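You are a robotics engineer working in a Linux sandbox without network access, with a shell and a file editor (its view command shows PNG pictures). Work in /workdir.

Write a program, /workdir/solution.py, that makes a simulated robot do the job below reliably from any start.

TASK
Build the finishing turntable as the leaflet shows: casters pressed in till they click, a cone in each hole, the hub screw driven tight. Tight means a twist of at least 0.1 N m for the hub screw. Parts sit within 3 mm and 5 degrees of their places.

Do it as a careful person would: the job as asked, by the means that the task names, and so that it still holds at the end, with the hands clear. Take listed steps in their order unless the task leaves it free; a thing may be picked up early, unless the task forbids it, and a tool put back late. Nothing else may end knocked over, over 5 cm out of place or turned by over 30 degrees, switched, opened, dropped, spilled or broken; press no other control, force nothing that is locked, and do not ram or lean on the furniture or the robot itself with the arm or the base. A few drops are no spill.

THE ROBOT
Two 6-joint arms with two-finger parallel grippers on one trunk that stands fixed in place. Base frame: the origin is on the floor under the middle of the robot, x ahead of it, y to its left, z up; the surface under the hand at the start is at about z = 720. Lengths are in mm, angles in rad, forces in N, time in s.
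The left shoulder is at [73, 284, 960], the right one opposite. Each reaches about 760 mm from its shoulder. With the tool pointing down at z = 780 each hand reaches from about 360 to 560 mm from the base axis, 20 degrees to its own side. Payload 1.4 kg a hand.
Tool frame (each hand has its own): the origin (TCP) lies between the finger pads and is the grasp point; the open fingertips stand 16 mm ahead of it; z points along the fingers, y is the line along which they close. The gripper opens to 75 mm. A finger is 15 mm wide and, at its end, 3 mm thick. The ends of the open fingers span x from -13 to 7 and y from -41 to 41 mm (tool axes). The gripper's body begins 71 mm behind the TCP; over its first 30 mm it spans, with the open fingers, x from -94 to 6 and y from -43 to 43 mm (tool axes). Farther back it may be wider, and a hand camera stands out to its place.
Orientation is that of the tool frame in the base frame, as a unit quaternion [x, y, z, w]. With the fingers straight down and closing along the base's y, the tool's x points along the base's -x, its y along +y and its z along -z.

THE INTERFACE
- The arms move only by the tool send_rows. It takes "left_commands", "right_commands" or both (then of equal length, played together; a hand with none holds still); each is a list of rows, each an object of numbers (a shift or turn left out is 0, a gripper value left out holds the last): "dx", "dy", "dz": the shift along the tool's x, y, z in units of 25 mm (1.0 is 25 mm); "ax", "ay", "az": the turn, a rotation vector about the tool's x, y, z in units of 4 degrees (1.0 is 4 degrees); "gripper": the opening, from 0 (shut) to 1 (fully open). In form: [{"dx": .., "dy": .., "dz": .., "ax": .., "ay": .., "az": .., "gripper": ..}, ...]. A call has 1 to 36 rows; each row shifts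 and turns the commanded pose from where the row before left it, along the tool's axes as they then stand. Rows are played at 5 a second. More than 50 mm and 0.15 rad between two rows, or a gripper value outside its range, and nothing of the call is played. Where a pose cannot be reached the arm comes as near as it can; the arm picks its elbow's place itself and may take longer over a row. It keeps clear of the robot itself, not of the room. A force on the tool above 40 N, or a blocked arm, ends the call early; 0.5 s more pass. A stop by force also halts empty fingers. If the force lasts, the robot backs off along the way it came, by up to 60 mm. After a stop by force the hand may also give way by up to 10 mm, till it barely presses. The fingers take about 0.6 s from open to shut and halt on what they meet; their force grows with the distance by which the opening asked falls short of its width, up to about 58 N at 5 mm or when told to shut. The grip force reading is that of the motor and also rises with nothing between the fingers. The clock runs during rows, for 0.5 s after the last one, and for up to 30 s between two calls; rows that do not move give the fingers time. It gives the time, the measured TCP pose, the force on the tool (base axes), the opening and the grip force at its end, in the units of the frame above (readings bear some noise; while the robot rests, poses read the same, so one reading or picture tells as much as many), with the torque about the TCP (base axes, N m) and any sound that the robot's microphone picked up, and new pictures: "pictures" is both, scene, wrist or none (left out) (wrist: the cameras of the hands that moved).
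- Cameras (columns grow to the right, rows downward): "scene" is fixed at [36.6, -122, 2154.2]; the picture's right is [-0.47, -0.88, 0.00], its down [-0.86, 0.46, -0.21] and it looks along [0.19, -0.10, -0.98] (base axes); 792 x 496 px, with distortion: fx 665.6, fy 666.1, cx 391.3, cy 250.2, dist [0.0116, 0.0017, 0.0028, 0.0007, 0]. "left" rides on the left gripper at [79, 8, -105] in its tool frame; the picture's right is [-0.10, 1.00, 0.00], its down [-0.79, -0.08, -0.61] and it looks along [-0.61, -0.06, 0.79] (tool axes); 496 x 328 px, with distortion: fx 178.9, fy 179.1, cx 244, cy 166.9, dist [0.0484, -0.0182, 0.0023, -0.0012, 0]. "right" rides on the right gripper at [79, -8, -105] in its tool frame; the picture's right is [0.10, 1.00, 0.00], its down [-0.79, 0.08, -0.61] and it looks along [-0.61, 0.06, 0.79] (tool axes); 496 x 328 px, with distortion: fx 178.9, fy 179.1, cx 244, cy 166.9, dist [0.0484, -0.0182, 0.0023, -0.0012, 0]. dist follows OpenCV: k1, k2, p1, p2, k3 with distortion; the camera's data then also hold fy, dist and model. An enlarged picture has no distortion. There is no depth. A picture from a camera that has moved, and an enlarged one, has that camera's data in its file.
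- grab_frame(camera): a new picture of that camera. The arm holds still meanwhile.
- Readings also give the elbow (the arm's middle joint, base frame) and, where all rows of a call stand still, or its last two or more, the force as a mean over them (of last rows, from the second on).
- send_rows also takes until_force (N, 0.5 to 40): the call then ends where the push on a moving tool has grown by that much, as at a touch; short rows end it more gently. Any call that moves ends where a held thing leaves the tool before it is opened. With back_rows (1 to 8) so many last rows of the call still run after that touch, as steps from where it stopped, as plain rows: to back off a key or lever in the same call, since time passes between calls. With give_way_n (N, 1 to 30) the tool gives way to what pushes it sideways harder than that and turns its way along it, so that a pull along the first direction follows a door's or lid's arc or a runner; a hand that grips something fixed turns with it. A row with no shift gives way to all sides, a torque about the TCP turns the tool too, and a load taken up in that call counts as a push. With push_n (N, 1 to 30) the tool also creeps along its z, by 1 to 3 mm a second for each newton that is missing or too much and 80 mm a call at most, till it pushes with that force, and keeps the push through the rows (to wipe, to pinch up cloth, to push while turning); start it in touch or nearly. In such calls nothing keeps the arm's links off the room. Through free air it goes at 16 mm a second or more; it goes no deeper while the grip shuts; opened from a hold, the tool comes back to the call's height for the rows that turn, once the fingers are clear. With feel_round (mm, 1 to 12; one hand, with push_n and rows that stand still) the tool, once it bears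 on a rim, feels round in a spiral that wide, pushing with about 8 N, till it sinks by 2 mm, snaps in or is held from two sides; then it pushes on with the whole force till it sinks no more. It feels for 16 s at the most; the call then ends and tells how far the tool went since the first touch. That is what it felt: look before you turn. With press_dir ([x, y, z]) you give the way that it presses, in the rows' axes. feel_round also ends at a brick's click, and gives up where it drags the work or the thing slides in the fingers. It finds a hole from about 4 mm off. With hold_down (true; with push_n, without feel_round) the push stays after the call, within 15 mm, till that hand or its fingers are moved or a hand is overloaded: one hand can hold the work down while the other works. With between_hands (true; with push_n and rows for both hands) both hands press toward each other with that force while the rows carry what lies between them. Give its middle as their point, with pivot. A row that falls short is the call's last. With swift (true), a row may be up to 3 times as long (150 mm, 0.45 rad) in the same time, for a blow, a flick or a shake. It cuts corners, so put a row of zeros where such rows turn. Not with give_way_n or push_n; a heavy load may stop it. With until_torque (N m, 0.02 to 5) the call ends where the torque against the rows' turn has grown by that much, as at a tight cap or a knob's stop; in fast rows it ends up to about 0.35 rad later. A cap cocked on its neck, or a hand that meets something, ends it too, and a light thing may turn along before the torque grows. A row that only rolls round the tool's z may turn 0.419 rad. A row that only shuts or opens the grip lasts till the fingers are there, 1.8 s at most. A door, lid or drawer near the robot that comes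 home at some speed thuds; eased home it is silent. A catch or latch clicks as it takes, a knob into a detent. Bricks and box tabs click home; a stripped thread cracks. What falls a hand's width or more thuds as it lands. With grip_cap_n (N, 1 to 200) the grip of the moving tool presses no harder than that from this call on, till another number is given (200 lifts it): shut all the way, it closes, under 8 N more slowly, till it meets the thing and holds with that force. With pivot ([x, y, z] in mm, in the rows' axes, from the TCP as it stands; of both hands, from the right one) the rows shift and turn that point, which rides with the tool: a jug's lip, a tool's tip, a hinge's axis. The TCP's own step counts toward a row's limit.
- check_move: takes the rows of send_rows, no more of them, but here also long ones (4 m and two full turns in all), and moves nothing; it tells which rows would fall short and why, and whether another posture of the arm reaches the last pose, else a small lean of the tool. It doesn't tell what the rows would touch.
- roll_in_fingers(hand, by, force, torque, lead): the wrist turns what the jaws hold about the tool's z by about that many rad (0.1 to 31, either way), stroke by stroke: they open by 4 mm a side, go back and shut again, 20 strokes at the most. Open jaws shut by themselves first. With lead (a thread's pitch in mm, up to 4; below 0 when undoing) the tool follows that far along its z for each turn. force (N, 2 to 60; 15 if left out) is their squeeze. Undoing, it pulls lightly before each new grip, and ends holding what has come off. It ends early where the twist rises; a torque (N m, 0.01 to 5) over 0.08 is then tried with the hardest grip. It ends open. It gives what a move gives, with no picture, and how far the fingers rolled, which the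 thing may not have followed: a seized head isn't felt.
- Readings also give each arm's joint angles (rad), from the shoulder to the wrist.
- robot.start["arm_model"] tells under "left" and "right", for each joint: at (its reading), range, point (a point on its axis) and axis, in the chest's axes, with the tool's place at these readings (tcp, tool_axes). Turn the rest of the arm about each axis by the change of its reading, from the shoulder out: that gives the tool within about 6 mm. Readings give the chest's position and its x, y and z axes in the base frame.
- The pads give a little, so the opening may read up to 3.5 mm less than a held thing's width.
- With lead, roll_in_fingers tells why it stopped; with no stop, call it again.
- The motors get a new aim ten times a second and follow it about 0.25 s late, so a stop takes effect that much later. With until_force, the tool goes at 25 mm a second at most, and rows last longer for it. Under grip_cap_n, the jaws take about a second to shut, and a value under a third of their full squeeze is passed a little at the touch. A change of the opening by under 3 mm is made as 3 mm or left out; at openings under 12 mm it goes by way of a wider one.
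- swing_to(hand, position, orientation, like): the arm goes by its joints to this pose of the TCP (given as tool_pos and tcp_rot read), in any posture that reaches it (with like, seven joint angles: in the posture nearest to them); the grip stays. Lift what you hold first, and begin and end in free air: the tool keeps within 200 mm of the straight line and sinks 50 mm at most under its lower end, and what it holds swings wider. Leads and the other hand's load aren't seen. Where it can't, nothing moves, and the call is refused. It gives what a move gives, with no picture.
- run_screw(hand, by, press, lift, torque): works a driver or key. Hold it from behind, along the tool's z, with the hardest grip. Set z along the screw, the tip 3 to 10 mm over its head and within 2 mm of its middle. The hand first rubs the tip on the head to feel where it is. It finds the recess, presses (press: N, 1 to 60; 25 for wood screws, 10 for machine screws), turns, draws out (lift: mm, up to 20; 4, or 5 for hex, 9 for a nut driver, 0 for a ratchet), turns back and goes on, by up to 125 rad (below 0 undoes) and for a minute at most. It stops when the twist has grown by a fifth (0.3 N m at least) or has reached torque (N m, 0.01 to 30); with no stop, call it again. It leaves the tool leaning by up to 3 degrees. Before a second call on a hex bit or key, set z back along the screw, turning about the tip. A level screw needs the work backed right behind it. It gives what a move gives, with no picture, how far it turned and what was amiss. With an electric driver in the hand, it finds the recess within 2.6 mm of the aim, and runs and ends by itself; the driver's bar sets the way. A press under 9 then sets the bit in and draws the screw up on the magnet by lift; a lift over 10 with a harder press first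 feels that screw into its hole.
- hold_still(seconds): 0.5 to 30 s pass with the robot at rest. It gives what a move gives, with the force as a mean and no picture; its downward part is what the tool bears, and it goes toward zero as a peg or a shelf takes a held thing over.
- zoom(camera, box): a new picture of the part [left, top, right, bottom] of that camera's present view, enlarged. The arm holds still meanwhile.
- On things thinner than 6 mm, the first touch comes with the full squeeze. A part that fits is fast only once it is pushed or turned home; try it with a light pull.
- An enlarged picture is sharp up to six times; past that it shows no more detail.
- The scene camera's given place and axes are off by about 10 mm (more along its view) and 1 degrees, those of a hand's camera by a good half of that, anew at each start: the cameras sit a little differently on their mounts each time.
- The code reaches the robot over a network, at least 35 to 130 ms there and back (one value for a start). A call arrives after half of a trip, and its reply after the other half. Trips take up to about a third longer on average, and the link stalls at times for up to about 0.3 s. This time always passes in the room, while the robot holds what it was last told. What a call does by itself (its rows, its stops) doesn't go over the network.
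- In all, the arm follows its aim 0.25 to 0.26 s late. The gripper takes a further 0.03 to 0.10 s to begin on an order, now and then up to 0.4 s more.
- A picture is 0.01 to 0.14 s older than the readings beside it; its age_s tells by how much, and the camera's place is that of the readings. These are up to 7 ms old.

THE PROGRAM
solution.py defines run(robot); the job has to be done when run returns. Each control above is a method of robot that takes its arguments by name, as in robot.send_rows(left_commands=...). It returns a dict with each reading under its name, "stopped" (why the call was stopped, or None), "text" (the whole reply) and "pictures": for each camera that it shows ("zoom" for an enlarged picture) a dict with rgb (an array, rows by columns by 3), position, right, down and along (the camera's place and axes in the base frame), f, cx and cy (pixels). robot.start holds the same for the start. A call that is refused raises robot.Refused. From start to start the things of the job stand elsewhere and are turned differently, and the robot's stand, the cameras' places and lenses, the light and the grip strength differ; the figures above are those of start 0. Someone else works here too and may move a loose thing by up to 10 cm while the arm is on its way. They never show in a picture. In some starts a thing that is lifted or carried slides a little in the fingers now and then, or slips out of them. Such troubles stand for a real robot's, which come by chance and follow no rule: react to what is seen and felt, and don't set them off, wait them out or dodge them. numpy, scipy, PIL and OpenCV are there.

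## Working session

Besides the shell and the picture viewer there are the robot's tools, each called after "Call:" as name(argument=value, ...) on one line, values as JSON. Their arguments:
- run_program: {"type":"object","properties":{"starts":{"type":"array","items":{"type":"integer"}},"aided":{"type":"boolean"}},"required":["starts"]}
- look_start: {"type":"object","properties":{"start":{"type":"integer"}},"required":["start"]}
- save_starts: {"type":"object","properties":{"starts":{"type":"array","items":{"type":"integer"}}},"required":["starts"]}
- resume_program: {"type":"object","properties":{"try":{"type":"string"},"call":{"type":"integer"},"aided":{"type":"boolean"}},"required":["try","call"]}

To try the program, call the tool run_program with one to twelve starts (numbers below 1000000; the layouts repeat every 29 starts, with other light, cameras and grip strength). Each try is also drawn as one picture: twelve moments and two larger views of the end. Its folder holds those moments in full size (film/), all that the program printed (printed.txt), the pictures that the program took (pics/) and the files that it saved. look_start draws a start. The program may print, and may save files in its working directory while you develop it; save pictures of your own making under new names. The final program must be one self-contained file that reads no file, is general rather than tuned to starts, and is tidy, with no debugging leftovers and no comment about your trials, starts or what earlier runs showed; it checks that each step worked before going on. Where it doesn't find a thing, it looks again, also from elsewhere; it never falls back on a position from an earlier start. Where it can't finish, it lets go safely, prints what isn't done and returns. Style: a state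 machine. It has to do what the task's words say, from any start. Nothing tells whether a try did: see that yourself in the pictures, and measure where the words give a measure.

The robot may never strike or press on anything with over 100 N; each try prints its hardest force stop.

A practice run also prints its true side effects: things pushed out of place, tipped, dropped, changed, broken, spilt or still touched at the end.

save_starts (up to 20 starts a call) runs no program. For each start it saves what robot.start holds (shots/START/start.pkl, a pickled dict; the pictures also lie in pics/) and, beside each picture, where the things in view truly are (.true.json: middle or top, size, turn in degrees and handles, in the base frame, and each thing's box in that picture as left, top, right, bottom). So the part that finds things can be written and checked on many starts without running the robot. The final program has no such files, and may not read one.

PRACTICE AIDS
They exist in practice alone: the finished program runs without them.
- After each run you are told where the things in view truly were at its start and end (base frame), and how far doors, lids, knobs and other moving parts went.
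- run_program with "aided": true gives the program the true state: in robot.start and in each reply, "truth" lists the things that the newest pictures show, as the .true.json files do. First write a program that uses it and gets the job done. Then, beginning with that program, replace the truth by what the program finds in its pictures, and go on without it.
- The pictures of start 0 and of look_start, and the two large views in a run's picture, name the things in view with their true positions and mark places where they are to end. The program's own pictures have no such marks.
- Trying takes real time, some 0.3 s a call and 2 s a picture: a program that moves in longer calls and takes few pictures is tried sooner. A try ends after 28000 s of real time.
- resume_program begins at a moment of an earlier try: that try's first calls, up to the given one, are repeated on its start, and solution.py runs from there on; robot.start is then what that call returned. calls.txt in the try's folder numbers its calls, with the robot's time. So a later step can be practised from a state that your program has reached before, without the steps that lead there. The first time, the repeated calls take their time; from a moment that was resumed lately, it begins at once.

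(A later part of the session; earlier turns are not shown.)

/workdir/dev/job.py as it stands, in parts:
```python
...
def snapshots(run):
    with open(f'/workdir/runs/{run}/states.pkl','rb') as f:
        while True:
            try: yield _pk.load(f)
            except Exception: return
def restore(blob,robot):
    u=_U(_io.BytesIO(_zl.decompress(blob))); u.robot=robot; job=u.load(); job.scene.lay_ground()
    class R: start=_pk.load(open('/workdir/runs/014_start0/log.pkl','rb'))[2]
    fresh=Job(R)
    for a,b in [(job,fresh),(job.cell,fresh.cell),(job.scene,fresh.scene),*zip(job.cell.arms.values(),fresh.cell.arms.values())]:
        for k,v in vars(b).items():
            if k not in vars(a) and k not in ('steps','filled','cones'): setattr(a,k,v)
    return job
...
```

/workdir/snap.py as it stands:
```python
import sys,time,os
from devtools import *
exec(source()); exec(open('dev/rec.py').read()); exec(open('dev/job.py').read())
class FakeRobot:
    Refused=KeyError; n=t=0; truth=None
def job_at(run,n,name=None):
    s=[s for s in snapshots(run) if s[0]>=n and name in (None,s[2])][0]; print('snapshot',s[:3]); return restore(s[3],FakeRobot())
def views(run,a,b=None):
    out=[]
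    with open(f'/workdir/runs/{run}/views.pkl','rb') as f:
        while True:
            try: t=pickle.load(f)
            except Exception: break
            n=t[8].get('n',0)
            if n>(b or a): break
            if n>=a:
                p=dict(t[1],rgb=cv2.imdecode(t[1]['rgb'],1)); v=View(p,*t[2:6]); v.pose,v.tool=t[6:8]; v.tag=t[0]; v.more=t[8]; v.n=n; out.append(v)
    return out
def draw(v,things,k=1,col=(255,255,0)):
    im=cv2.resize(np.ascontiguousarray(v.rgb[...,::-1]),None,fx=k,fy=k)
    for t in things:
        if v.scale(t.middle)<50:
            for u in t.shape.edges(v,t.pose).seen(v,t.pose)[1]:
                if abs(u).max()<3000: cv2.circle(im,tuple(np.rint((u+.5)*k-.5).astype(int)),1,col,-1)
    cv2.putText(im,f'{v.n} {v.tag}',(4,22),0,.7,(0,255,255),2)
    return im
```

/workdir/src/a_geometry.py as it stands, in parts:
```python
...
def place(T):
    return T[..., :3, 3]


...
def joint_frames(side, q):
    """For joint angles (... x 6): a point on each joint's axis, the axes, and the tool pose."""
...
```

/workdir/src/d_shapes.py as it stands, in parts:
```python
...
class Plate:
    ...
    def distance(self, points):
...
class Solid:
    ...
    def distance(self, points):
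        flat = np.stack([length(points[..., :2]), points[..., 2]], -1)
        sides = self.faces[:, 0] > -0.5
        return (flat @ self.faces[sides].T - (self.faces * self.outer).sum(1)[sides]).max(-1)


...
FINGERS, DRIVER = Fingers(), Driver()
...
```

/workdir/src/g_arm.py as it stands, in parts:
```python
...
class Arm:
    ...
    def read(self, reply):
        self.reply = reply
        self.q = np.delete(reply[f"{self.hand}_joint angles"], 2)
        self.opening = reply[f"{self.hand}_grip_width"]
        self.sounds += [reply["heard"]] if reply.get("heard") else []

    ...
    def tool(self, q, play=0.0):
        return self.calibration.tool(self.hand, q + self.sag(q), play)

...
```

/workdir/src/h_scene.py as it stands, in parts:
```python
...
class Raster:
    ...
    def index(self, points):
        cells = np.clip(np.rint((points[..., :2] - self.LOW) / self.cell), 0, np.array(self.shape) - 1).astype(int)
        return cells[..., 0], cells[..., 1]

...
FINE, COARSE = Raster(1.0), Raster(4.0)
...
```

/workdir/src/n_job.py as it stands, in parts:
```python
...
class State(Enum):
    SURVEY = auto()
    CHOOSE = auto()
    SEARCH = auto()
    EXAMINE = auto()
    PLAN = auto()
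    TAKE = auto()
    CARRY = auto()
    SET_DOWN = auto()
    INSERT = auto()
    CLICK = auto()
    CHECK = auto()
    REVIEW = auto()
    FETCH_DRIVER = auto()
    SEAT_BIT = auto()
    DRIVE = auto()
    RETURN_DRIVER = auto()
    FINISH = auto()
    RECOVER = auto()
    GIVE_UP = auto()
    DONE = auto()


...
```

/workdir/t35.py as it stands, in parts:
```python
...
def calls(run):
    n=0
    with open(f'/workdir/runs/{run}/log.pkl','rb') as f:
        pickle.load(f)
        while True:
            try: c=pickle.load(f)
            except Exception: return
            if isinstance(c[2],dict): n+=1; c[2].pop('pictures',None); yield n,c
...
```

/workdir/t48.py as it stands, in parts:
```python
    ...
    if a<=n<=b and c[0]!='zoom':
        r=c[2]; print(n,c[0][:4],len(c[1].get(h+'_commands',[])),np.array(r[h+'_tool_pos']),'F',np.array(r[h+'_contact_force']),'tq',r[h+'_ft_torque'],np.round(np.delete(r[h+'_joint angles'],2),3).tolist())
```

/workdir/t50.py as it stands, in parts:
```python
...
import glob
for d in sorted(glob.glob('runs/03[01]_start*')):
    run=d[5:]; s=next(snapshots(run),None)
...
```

View /workdir/view/a.png

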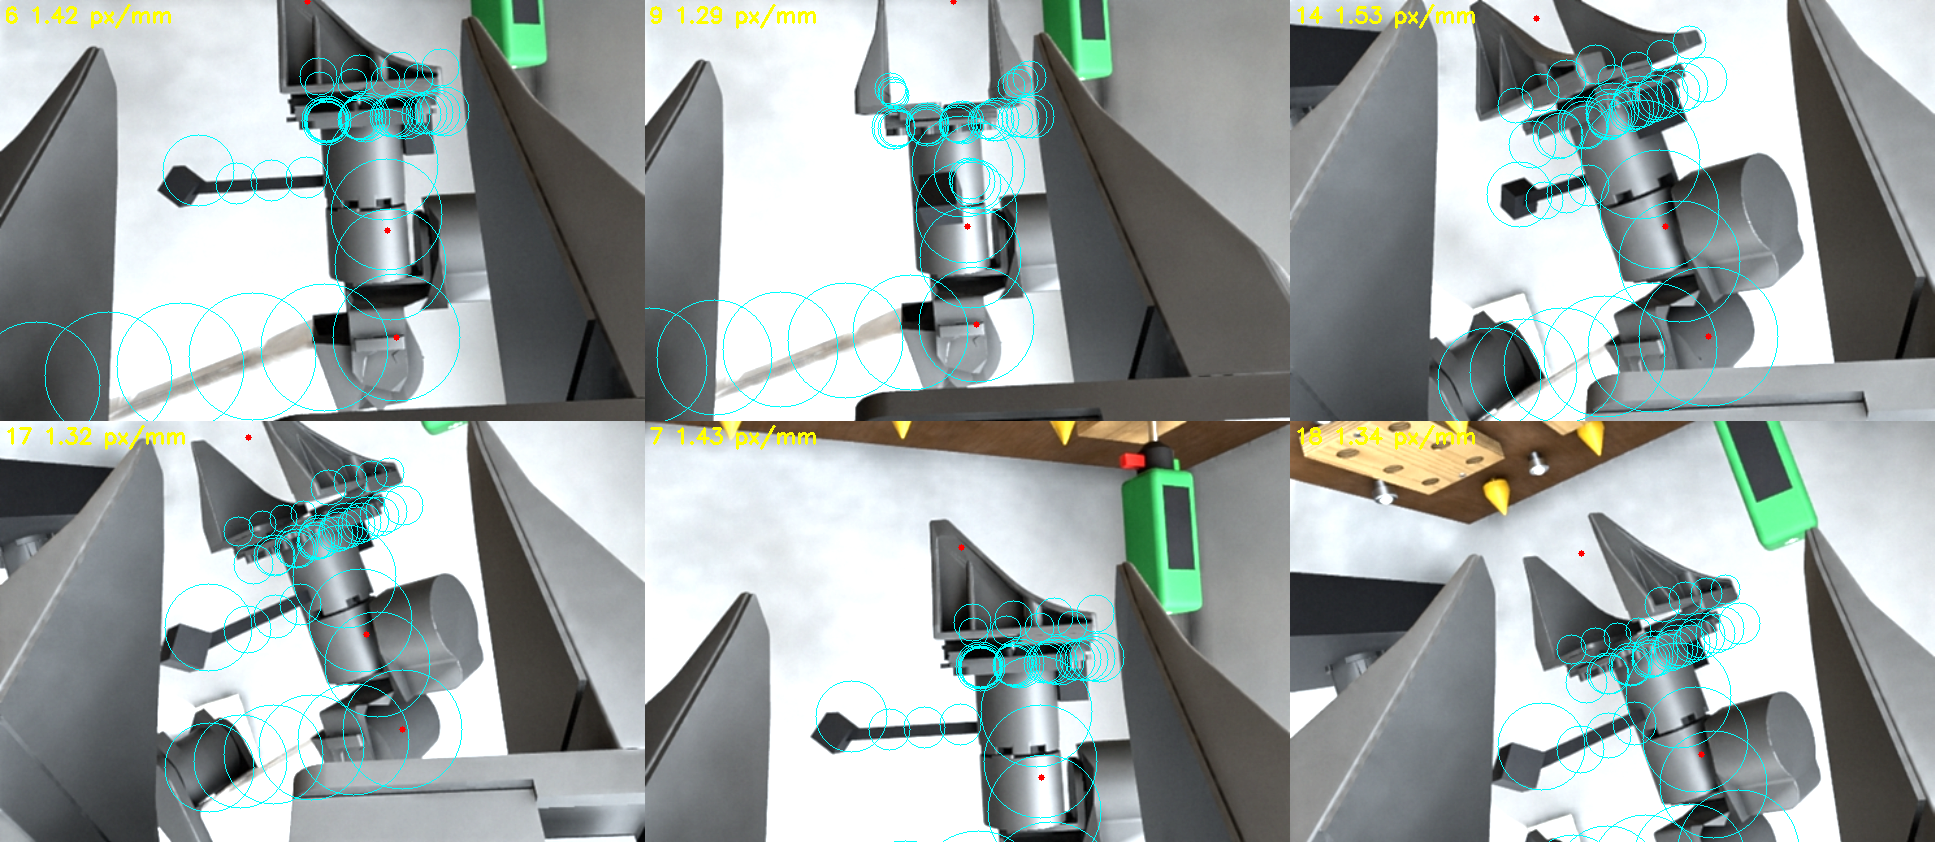

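```bash
cd /workdir && cat > t52.py <<'E'
exec(open('snap.py').read())
from t35 import calls
import glob
for d in sorted(glob.glob('runs/03[01]_start*')):
    run=d[5:]; s=next(snapshots(run),None); job=restore(s[3],FakeRobot()); sc=job.scene
    stop=min([s[0] for s in snapshots(run) if s[2]=='FETCH_DRIVER']+[9999]); out=[]
    R=[(n,c[2]) for n,c in calls(run) if c[0]!='zoom' and 60<n<stop]
    for hand,arm in job.cell.arms.items():
        q=np.array([np.delete(r[hand+'_joint angles'],2) for n,r in R]); P,A,T=joint_frames(arm.side,q)
        off=place(arm.tool(q))-place(T)
        H=(P[:,4]+off)[:,None]+arm.side*A[:,4,None]*np.array([45,78])[:,None]
        g=(sc.fixtures[DRIVER].distance(H)-38).min(1); c=(H[...,2]-sc.clutter[COARSE.index(H)]-38).min(1); w=(H[...,1]-sc.wall-38).min(1)
        out.append('%s drv %.0f #%d clutter %.0f wall %.0f'%(hand[0],g.min(),R[g.argmin()][0],c.min(),w.min()))
    print(run,*out)
E
python t52.py
```

```text
Traceback (most recent call last):
  File "/workdir/t52.py", line 9, in <module>
    q=np.array([np.delete(r[hand+'_joint angles'],2) for n,r in R]); P,A,T=joint_frames(arm.side,q)
                          ~^^^^^^^^^^^^^^^^^^^^^^
KeyError: 'left_joint angles'
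```

```bash
cd /workdir && wc -l src/*.py && cat src/n_job.py
```

```text
   160 src/a_geometry.py
   263 src/c_view.py
   288 src/d_shapes.py
   162 src/e_calibration.py
   175 src/f_plates.py
   219 src/g_arm.py
   221 src/h_scene.py
   184 src/i_parts.py
   143 src/j_pilot.py
   226 src/k_hand.py
   211 src/l_cell.py
   107 src/m_plan.py
   577 src/n_job.py
  2936 total
# ---------------------------------------------------------------- the job, as a state machine

class State(Enum):
    SURVEY = auto()
    CHOOSE = auto()
    SEARCH = auto()
    EXAMINE = auto()
    PLAN = auto()
    TAKE = auto()
    CARRY = auto()
    SET_DOWN = auto()
    INSERT = auto()
    CLICK = auto()
    CHECK = auto()
    REVIEW = auto()
    FETCH_DRIVER = auto()
    SEAT_BIT = auto()
    DRIVE = auto()
    RETURN_DRIVER = auto()
    FINISH = auto()
    RECOVER = auto()
    GIVE_UP = auto()
    DONE = auto()


def leaflet(scene):
    """All seats, in the leaflet's order."""
    return ([Seat(scene, CASTER, BASE, (*hole, 11), 10, 10) for hole in BASE.holes]
            + [Seat(scene, SLEEVE, BASE, (0, 0, 21), 46), Seat(scene, PLATTER, BASE, (0, 0, 35), 32)]
            + [Seat(scene, CONE, PLATTER, (*hole, 4), 8, 8) for hole in PLATTER.holes]
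            + [Seat(scene, WASHER, PLATTER, (0, 0, 28.4), 3.6), Seat(scene, SCREW, PLATTER, (0, 0, 28), 9.4, 9.4)])


class Job:
    """Each state is a method of the same name that does one step, checks it, and gives the next state.
    Trouble in any of them leads to RECOVER."""

    PECKS = np.array([[(0, 0), (0, 0), (0, 0), (1, 0), (-1, 0), (0, 1), (0, -1)],
                      [(0, 0), (0, 0), (2, 0), (-2, 0), (1, 1), (-1, -1), (0, 0)],
                      [(0, 0), (1, -1), (-1, 1), (0, 2), (0, -2), (3, 0), (-3, 0)]])
    ABOVE_ALL = TABLE + 96
    THREAD = 6.6
    MOST_TROUBLES, MOST_STATES, MOST_SETBACKS, MOST_SECONDS = 45, 500, 6, 6000

    def __init__(self, robot):
        self.robot, self.cell = robot, Cell(robot)
        self.scene = self.cell.scene
        self.steps, self.filled = leaflet(self.scene), []
        self.cones, (self.washer, self.screw) = self.steps[-8:-2], self.steps[-2:]
        self.arm = self.part = self.move = self.unchecked = self.driver_home = self.driver_grasp = None
        self.places, self.setbacks, self.last_seen = [], [], np.array([450.0, -100.0, TABLE])
        self.states = self.troubles = self.sweeps = self.searches = self.attempts = self.detours = self.drives = self.reviews_due = 0
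        self.tight = self.quitting = False
        self.driven = 0.0

    def run(self, state=State.SURVEY):
        while state is not State.DONE:
            self.states += 1
            state = self.step(State.GIVE_UP if self.is_spent() and not self.quitting else state)
        missing = [f"{count} {shape.name}(s) not fitted" for shape, count in Counter(seat.shape for seat in self.free).items()]
        missing += ["the hub screw isn't tight"] * (not self.tight)
        missing += ["the driver isn't back in its block"] * (self.driver_home is not None)
        print("Not done: " + "; ".join(missing) if missing else "The turntable is built.")

    def step(self, state):
        try:
            return getattr(self, state.name.lower())()
        except (Trouble, self.robot.Refused, ValueError, IndexError) as trouble:
            print(f"{state.name}: {trouble}")
            self.troubles += 1
            if self.troubles > self.MOST_TROUBLES + 12:
                return State.DONE
            if state in (State.EXAMINE, State.PLAN, State.TAKE):
                self.setbacks.append(self.part.middle)
            if state in (State.TAKE, State.INSERT, State.SET_DOWN, State.FETCH_DRIVER, State.DRIVE):
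                self.arm.shunned.append(self.arm.q)
            return State.RECOVER

    def is_spent(self):
        seconds = max(arm.reply["time_s"] for arm in self.cell.arms.values())
        return self.troubles > self.MOST_TROUBLES or self.states > self.MOST_STATES or seconds > self.MOST_SECONDS

    @property
    def free(self):
        return [seat for seat in self.steps if seat not in self.filled]

    @property
    def seats(self):
        """The free seats of the leaflet's present step."""
        return [seat for seat in self.free if seat.shape is self.free[0].shape]

    @property
    def wanted(self):
        return Counter(seat.shape for seat in self.free if seat.shape is not PLATTER)

    def use(self, arm):
        self.arm = arm
        self.cell.make_way(arm)
        return arm

    def setbacks_at(self, part):
        return sum(length(part.middle - place) < 20 for place in self.setbacks)

    def fill(self, seat):
        """Count a seat as filled, and make a fresh start for the next one."""
        self.filled += [seat] * (seat not in self.filled)
        self.scene.fitted += [seat] * (seat not in self.scene.fitted and seat.shape is not PLATTER)
        self.searches = self.detours = 0
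        for arm in self.cell.arms.values():
            arm.shunned = []

    def unfill(self, seat, offset=None):
        """Count the part at a seat, or off it by a pose in the seat's axes, as a loose one again."""
        print(f"the {seat.shape.name} doesn't sit in its place")
        self.filled = [other for other in self.filled if other is not seat]
        self.scene.fitted.remove(seat)
        self.part = Thing(seat.shape, seat.pose if offset is None else seat.pose @ offset, 2.0)
        self.scene.loose.append(self.part)

    def miss(self, part):
        """Note that a part is gone from where it was, so that the search for it begins there."""
        self.last_seen = part.middle * [1, 1, 0] + [0, 0, TABLE]
        self.places.insert(0, self.last_seen)

    def notice(self, views, near, radius):
        """Find the loose parts round a point. A cone that stands in one of the mounted platter's holes isn't loose."""
        self.cell.notice(views, self.wanted, near, radius)
        if self.cell.level_of(PLATTER) == TABLE:
            return
        for part in [part for part in self.scene.loose if part.shape is CONE and tilt_of(part.pose) < 6]:
            foot = place(inverse(self.scene.fixtures[PLATTER].pose) @ part.pose)
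            if abs(length(foot[:2]) - length(PLATTER.holes[0])) < 4 and abs(foot[2] - self.cones[0].foot[2]) < 3.5:
                self.scene.loose.remove(part)
                for seat in self.cones:
                    if length(seat.middle - part.middle) < 8:
                        self.fill(seat)

    # ------------------------------------------------------------ finding parts

    def survey(self):
        cell = self.cell
        if self.sweeps == 3:
            return State.GIVE_UP
        self.sweeps += 1
        for arm in cell.arms.values():
            arm.swing(arm.parked)
        cell.calibrate(cell.sweep(15 * (self.sweeps - 1)))
        cell.place_fixtures()
        if any(shape not in self.scene.fixtures for shape in (BASE, PLATTER, DRIVER)):
            return State.SURVEY
        cell.study_base()
        cell.place_fixtures()
        cell.notice(cell.survey, self.wanted, np.array([200.0, -130.0, TABLE]), 720, 0.15)
        cell.survey = None
        return State.CHOOSE

    def choose(self):
        things = [*self.scene.loose, *self.scene.fixtures.values()] if self.free else []
        parts = [part for part in things if part.shape is self.free[0].shape and self.setbacks_at(part) < self.MOST_SETBACKS]
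        if self.reviews_due and not any(part.shape is CONE for part in parts):
            return State.REVIEW
        if not self.free:
            return State.FINISH if self.tight else State.FETCH_DRIVER
        if not parts:
            return State.GIVE_UP if self.free[0].shape is PLATTER else State.SEARCH

        def difficulty(part):
            nearest = min((length(other.middle - part.middle) for other in self.scene.loose if other is not part), default=99)
            return 3 * self.setbacks_at(part) + (tilt_of(part.pose) > 20) + (nearest < 50) - part.agreement

        self.part = min(parts, key=difficulty)
        return State.EXAMINE

    def search(self):
        """Look closely at the next place where a missing part may lie: first where one was lost, then all over."""
        if not self.places:
            if self.searches == 2:
                return State.GIVE_UP
            self.searches += 1
            spots = grid([280, 450, 620], np.arange(-700, 420, 170) + 60 * self.searches, [TABLE])
            self.places = [spot for spot in spots if self.scene.has_room_near(spot)]
        self.places.sort(key=lambda spot: length(spot - self.last_seen))
        target = self.places.pop(0)
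        try:
            views = [self.cell.sight(target, 290, 170, slant=10 + 12 * (self.searches // 2))]
        except NoWay:
            return State.SEARCH
        views += [self.cell.arms[views[0].hand].look(spot, 80) for spot in target + grid([-60, 60], [-60, 60], [0])]
        self.notice(views, target, 150)
        return State.CHOOSE

    def examine(self):
        """Look closely at the chosen part and its neighbours. One view will do for a part that stands upright
        where it was expected."""
        cell, part, views, filled = self.cell, self.part, [], len(self.filled)
        if part.shape is PLATTER:
            if not cell.track(PLATTER, cell.sight(part.middle, 280, 130, slant=15), 10):
                cell.refind(PLATTER)
        else:
            for slant in (28, 12):
                views.append(cell.sight(part.middle, 170, 55, slant=slant, unlike=views, apart=30, skip=[part, *self.scene.loose]))
                if tilt_of(part.pose) < 5 or len(views) == 2:
                    self.notice(views, part.middle, 60)
                    found = min((other for other in self.scene.loose if other.shape is part.shape),
                                key=lambda other: length(other.middle - part.middle), default=None)
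                    gap = length(found.middle - part.middle) if found else np.inf
                    if gap < 5 and tilt_of(found.pose) < 3 and found.agreement > 0.6:
                        break
            if len(self.filled) > filled:
                return State.CHOOSE
            if gap > 30:
                self.setbacks += [part.middle] * 2
                if part.agreement < 0.5:
                    return State.CHOOSE
                self.miss(part)
                return State.SEARCH
            self.part = found
        return State.PLAN

    def plan(self):
        cell, part = self.cell, self.part
        self.move = plan_move(cell, part, {arm: arm.takings(part) for arm in cell.arms.values()}, self.seats, 5 * self.detours)
        if self.move is None or self.move.cost > DEAD_END:
            raise Trouble(f"no hand can move the {part.shape.name} at {part.middle.round()}")
        return State.TAKE

    # ------------------------------------------------------------ moving parts

    def take(self):
        arm, part, move = self.use(self.move.arm), self.part, self.move
        if part.shape is not PLATTER:
            part.pose = move.taking @ move.grasp
        offset = place(move.taking @ shift(*arm.FINGERTIPS)) - part.middle
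        arm.hover(move.taking, 30, 40, arm.widest(move.taking, part, move.opening))
        self.cell.follow_part(arm, part)
        arm.move(placed(move.taking, part.middle + offset + [0, 0, 3]) @ shift(*-arm.FINGERTIPS), 10)
        self.cell.follow_part(arm, part)
        arm.steer(part.middle + offset, arm.FINGERTIPS, (0.9, 0.8, 1.2))
        if length(place(arm.pose @ shift(*arm.FINGERTIPS)) - part.middle - offset) > 4.5:
            raise Trouble(f"the fingers don't get round the {part.shape.name}")
        arm.grip(part)
        self.attempts = 0
        arm.rise(30, 25)
        return State.CARRY

    def carry(self):
        """Bring the held part over a free seat, or over a free spot of the table, as suits the way it is held."""
        cell, arm = self.cell, self.use(self.arm)
        support = arm.inspect()
        part, ways = Thing(arm.held.shape, arm.pose @ arm.held.pose), {arm: arm.holding()}
        tries = 0 if support < 0.3 else 1 if support < 0.53 and part.shape is CONE else len(self.PECKS)
        if self.attempts < tries and not self.quitting:
            self.move = plan_move(cell, part, ways, self.seats, 5 * self.detours + 4)
        else:
            self.move = cheapest(detours(cell, part, ways, self.seats))
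        self.move = self.move or plan_shedding(cell, arm)
        seat = self.move.seat
        if seat is None:
            arm.hover(self.move.setting, 30, 50)
            return State.SET_DOWN
        planned, plate = seat.middle, self.scene.fixtures[seat.plate]
        arm.hover(self.move.setting, seat.entry + 22, max(seat.entry + 22, self.ABOVE_ALL - seat.pose[2, 3]))
        if part.shape is PLATTER:
            view = cell.sight(plate.middle, 320, 130, slant=58, skip=[plate])
            there = cell.fit_plate(BASE, view, 8).support > 0.4
        else:
            view = arm.look(plate.middle, 130)
            there = cell.track(seat.plate, view, 10, 12)
        if not there:
            self.use(arm).park()
            cell.refind(seat.plate)
            return State.CARRY
        if part.shape is CONE and len(self.seats) > 1 and cone_votes(view, seat.pose) > 0.6:
            self.fill(seat)
            return State.CARRY
        return State.INSERT if length(seat.middle - planned) < 14 else State.CARRY

    def set_down(self):
        arm = self.arm
        goal = self.move.setting @ arm.held.pose
        arm.approach(goal)
        arm.sink_to(goal[2, 3] - 3)
        self.part = arm.let_go(arm.held.shape.width + arm.RELEASE)
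        self.detours += 1
        if self.part.shape is PLATTER:
            self.cell.place_plate(PLATTER, self.part.pose)
        else:
            self.part.agreement = 2.0
            self.scene.loose.append(self.part)
        arm.rise(30, 25)
        return State.GIVE_UP if self.quitting else State.CHOOSE

    def insert(self):
        """Aim by sight, feel for the hole, and lower the part into it. Each touch beside the hole tells the rim's
        true height, and so sharpens the aim; at the hub, the part is set beside the hole first on purpose."""
        arm, seat = self.arm, self.move.seat
        pecks = self.PECKS[self.attempts] * (2.2 if seat.shape in (PLATTER, WASHER) else 1.3)
        pecks = np.r_[[(0, 7)], pecks] if seat in (self.washer, self.screw) else pecks
        across = unit(arm.pose[:3, 1] * [1, 1, 0])
        offsets = pecks @ [np.cross(across, [0, 0, 1]), across]
        self.attempts += 1
        arm.sounds, touch = [], None
        arm.approach(shift(*offsets[0]) @ seat.mouth)
        arm.inspect()
        for offset in offsets:
            if not self.follow_seat(seat):
                return State.CARRY
            arm.aim(shift(*offset) @ seat.mouth)
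            rim = touch or seat.mouth[2, 3]
            depth = arm.peck(rim)
            if depth > (min(4.5, seat.entry - 1.3) if touch else 5.0):
                slack = 2.0 if seat is self.screw else 4.0
                if arm.lower_into(seat.pose, slack) < (seat.entry - 12 if seat.shape is SLEEVE else slack):
                    return self.release(seat)
                arm.approach(seat.mouth)
                continue
            if depth < (1.0 if touch else 4.0):
                touch = self.learn_from_touch(seat)
            arm.sink_to((touch or rim) + arm.HOVER, rows=2)
        raise Trouble(f"the {seat.shape.name} didn't go into its seat")

    def follow_seat(self, seat):
        """Follow a seat's plate with the holding hand's camera, unless the held platter hides it."""
        return seat.shape is PLATTER or self.cell.track(seat.plate, self.arm.look(self.scene.fixtures[seat.plate].middle, 130))

    def learn_from_touch(self, seat):
        """See how the held part, which stands on the seat's rim, lies to the seat; gives the height of its foot."""
        self.arm.inspect()
        if seat.shape is PLATTER:
            self.cell.relate_platter(self.arm, seat.foot[2] + seat.entry)
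        elif self.follow_seat(seat):
            self.arm.touch_at(seat.mouth[2, 3])
        return self.arm.foot[2]

    def release(self, seat):
        arm, self.unchecked = self.arm, seat
        part = arm.let_go(seat.shape.width + arm.RELEASE)
        if seat.shape is PLATTER:
            self.cell.place_plate(PLATTER, placed(part.pose, [*place(part.pose)[:2], self.cell.MOUNTED]))
            self.scene.fitted = [other for other in self.scene.fitted if other.shape is SLEEVE]
        else:
            self.scene.fitted.append(seat)
        arm.rise(30, 25)
        return State.CLICK if seat.shape is CASTER else State.CHECK

    def click(self):
        """Press a caster home with the shut fingertips, harder and harder till it clicks."""
        seat = self.unchecked
        for _ in range(3):
            if self.has_clicked():
                break
            push = cheapest(plan_push(arm, place(seat.pose @ shift(z=CASTER.height + 2))) for arm in self.cell.arms.values())
            arm = self.use(push.arm)
            arm.hover(push.pose, 12, 16, 0)
            if not self.cell.track(BASE, arm.look(self.scene.fixtures[BASE].middle, 130), 8):
                self.cell.refind(BASE)
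                return State.CLICK
            top, way = place(seat.pose @ shift(z=CASTER.height + 2)), arm.sinking(arm.FINGERTIPS)[0]
            arm.move(placed(push.pose, top - arm.HOVER * way) @ shift(*-arm.FINGERTIPS), 12)
            arm.steer(top - arm.HOVER * way, arm.FINGERTIPS, (4.0, 0.8, 0.6))
            arm.sink(arm.FINGERTIPS, place(arm.pose @ shift(*arm.FINGERTIPS))[2] - top[2], 0.012)
            for force in (12, 6, 6, 6):
                if not self.has_clicked() and place(arm.pose @ shift(*arm.FINGERTIPS))[2] > top[2] - 9:
                    arm.press([0, 0, -force], arm.FINGERTIPS, force / 12)
            arm.relax()
            arm.rise(25, 25)
        return self.conclude(self.has_clicked())

    def has_clicked(self):
        return any("snap" in arm.sounds for arm in self.cell.arms.values())

    def check(self):
        """See that the part just set in sits in its place."""
        cell, seat, platter = self.cell, self.unchecked, self.scene.fixtures[PLATTER]
        if seat.shape is PLATTER:
            if not cell.track(PLATTER, cell.sight(seat.middle, 260, 130, slant=20, skip=[platter]), 6):
                cell.refind(PLATTER)
            return self.conclude(True)
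        if seat.shape is CONE:
            view, self.reviews_due = self.arm.look(platter.middle, 130), 3
            if cell.track(PLATTER, view, 8) and cone_votes(view, seat.pose) > 0.3:
                return self.conclude(True)
            self.conclude(True)
            return State.REVIEW
        (offset,) = cell.look_into([seat])
        return self.conclude(seat.holds(offset), offset)

    def conclude(self, filled, offset=None):
        """Count the seat just worked on as filled, or its part as a loose one again, which may have been seen off it."""
        seat, self.unchecked = self.unchecked, None
        for arm in self.cell.arms.values():
            arm.sounds = []
        if filled:
            self.fill(seat)
            return State.CHOOSE
        self.unfill(seat, offset)
        return State.EXAMINE if offset is None else State.PLAN

    def review(self):
        """See which of the platter's holes truly have their cones."""
        self.reviews_due -= 1
        for seat, offset in zip(self.cones, self.cell.look_into(self.cones)):
            if seat.holds(offset) and seat not in self.filled:
                self.fill(seat)
            elif not seat.holds(offset) and seat in self.filled:
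                self.unfill(seat, offset)
        self.reviews_due = 0
        return State.CHOOSE

    # ------------------------------------------------------------ the hub screw

    @property
    def screw_pose(self):
        return self.screw.pose @ shift(z=-self.driven)

    @property
    def screw_top(self):
        return self.screw_pose @ shift(z=SCREW.height)

    def fetch_driver(self):
        driver = self.scene.fixtures[DRIVER]
        self.move = cheapest(move for arm in self.cell.arms.values()
                             for move in plan_driving(arm, driver_takings(arm, driver), place(self.screw_top)))
        if self.move is None:
            print("no hand can bring the driver to the screw")
            return State.GIVE_UP
        arm = self.use(self.move.arm)
        arm.travel(arm.joints(self.move.taking @ shift(z=-DRIVER.APPROACH)), self.move.opening)
        fit = fit_pose(DRIVER, driver.pose, [arm.look(driver.middle + [0, 0, 20], 130)], spread_matrix((1, 1, 5), (3, 3, 2)), (6, 3, 1.5, 1))
        if fit.support < 0.3:
            self.cell.refind_driver()
            raise Trouble("the driver wasn't in front of the hand")
        driver.pose = fit.pose
        T = driver.pose @ inverse(self.move.grasp)
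        arm.move(T, 15)
        arm.steer(place(T), (0, 0, 0), 1.2)
        arm.grip(driver)
        self.driver_home, self.driver_grasp = driver.pose, arm.held.pose
        arm.move(raised(arm.pose, DRIVER.DRAW), 10)
        return State.SEAT_BIT

    def seat_bit(self):
        """Lower the bit into the screw's recess, watched from two sides by the other hand."""
        cell, arm = self.cell, self.use(self.arm)
        self.drives += 1
        move = cheapest(plan_driving(arm, arm.holding(), place(self.screw_top)))
        if move is None or self.drives > 5:
            return State.GIVE_UP
        arm.hover(move.setting, 22, 26)
        watcher, posts = cell.other(arm), []
        for _ in range(2):
            posts.append(cell.sight(place(self.screw_top), 220, 130, slant=65, unlike=posts, apart=70, skip=[self.screw]))
        if cell.fit_plate(PLATTER, posts[-1], 8, 6).support < 0.3:
            self.use(arm).park()
            cell.refind(PLATTER)
            return State.SEAT_BIT
        posts, pressed = [view.q for view in posts], False
        for look in range(30):
            top, views = self.screw_top, []
            posts.reverse()
            for q in posts:
                if abs(q - watcher.q).max() > 0.05:
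                    watcher.travel(q)
                views.append(watcher.look(place(top) + [0, 0, 45], 75))
                if pin(views[-1], HEAD, self.screw_pose, [(WASHER, self.washer.pose)]) < 0.3:
                    raise Trouble("the screw's head isn't to be seen")
            arm.read(watcher.reply)
            tip, support = find_bit(views, arm.pose @ arm.held.pose, 6 if look else 16)
            if support < 0.35:
                raise Trouble("the driver's bit isn't to be seen")
            arm.held.pose = inverse(arm.pose) @ tip
            miss, way = place(tip) - place(top), arm.sinking(place(arm.held.pose))[0]
            if miss[2] < -1.4 and length(miss[:2]) < 1.5:
                return State.DRIVE
            if length((miss + way * max(miss[2], 0))[:2]) < 1.4 and miss[2] < 11 and not pressed:
                arm.sink_to(top[2, 3] - 4)
                arm.relax()
                arm.press([0, 0, -5], place(arm.held.pose), 0.8)
                pressed = True
                continue
            if pressed or miss[2] < 2:
                arm.relax()
                arm.sink_to(top[2, 3] + arm.HOVER)
            arm.aim(top, 0.7)
            pressed = False
        raise Trouble("the bit didn't go into the recess")

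    def drive(self):
        """Press the driver, which starts it, and follow the screw down till the clutch clicks."""
        arm, point = self.arm, place(self.arm.held.pose)
        start, arm.sounds = arm.foot[2], []
        down = arm.joints(raised(arm.pose, -0.5)) - arm.joints(arm.pose)
        arm.relax()
        arm.press([0, 0, -15], point, 1.0)
        for spell in range(26):
            arm.send([arm.order + down * (spell < 12)] * 8)
            if "click" in arm.sounds:
                break
            if spell in (14, 19):
                arm.press([0, 0, -2.5], point, 0.5)
        arm.relax()
        self.driven = float(np.clip(self.driven + start - arm.foot[2], 0, self.THREAD))
        self.tight = "click" in arm.sounds and self.driven > self.THREAD / 2
        arm.move(raised(arm.pose, 22), 8)
        return State.RETURN_DRIVER if self.tight else State.SEAT_BIT

    def return_driver(self):
        arm = self.use(self.arm)
        arm.held.pose = self.driver_grasp
        rim = placed(self.driver_home, [*place(self.driver_home)[:2], TABLE + BLOCK.thickness])
        arm.hover(rim @ inverse(arm.held.pose), 12, 25)
        for offset in np.r_[np.zeros((1, 3)), ring(5.5, 0, 6), ring(10.5, 0, 11), ring(15.5, 0, 16)]:
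            arm.aim(shift(*offset) @ rim, 1.0)
            arm.sink_to(rim[2, 3] - 12)
            if arm.foot[2] < rim[2, 3] - 6:
                break
            arm.sink_to(rim[2, 3] + arm.HOVER)
        else:
            raise Trouble("the bit didn't go into the block")
        arm.move(arm.upright_at(placed(rim, [*arm.foot[:2], DRIVER.REST - 2])), 10)
        arm.let_go(arm.FULL_OPENING)
        self.scene.set_fixture(DRIVER, self.driver_home)
        self.driver_home, self.reviews_due = None, 3
        arm.move(arm.pose @ shift(z=-DRIVER.APPROACH), 15)
        return State.GIVE_UP if self.quitting else State.CHOOSE

    # ------------------------------------------------------------ endings

    def finish(self):
        """Take the hands clear."""
        for arm in self.cell.arms.values():
            self.use(arm).park()
        return State.DONE

    def recover(self):
        """Find out what the hands still hold, lift them clear, and take up the job where it makes sense."""
        if self.cell.survey is not None:
            return State.GIVE_UP if self.quitting else State.SURVEY
        for arm in self.cell.arms.values():
            arm.rest(2)
            if arm.has_lost():
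                lost, arm.held = Thing(arm.held.shape, arm.pose @ arm.held.pose), None
                print(f"the {lost.shape.name} has slipped out of the {arm.hand} hand")
                self.miss(lost)
                if lost.shape is PLATTER:
                    self.scene.set_fixture(PLATTER, placed(np.eye(4), self.last_seen))
            if arm.pose[2, 3] < self.ABOVE_ALL:
                arm.relax()
                arm.rest(3, None if arm.held else max(arm.opening, self.move.opening if self.move else 0))
                arm.rise(self.ABOVE_ALL + 10 - arm.pose[2, 3])
        if self.quitting or self.driver_home is not None and not self.arm.held:
            return State.GIVE_UP
        if self.arm and self.arm.held:
            if self.arm.held.shape is DRIVER:
                return State.RETURN_DRIVER if self.tight else State.SEAT_BIT
            return State.CARRY
        if self.unchecked:
            return State.CLICK if self.unchecked.shape is CASTER else State.CHECK
        return State.CHOOSE

    def give_up(self):
        """Put down what is held: in its place or on a free spot, and failing that, gently where it is."""
        if not self.quitting:
            self.quitting, self.troubles = True, self.MOST_TROUBLES
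        arm = self.arm
        if arm and arm.held:
            if self.troubles < self.MOST_TROUBLES + 6:
                return State.RETURN_DRIVER if arm.held.shape is DRIVER else State.CARRY
            points = np.concatenate(arm.held.shape.hulls(arm.pose @ arm.held.pose))
            arm.follow(arm.joints(straight(arm.pose, raised(arm.pose, (self.scene.ground_at(points) - points[:, 2]).max()), 10)))
            arm.let_go(arm.FULL_OPENING)
            arm.rise(60)
        return State.FINISH


def run(robot):
    Job(robot).run()
```

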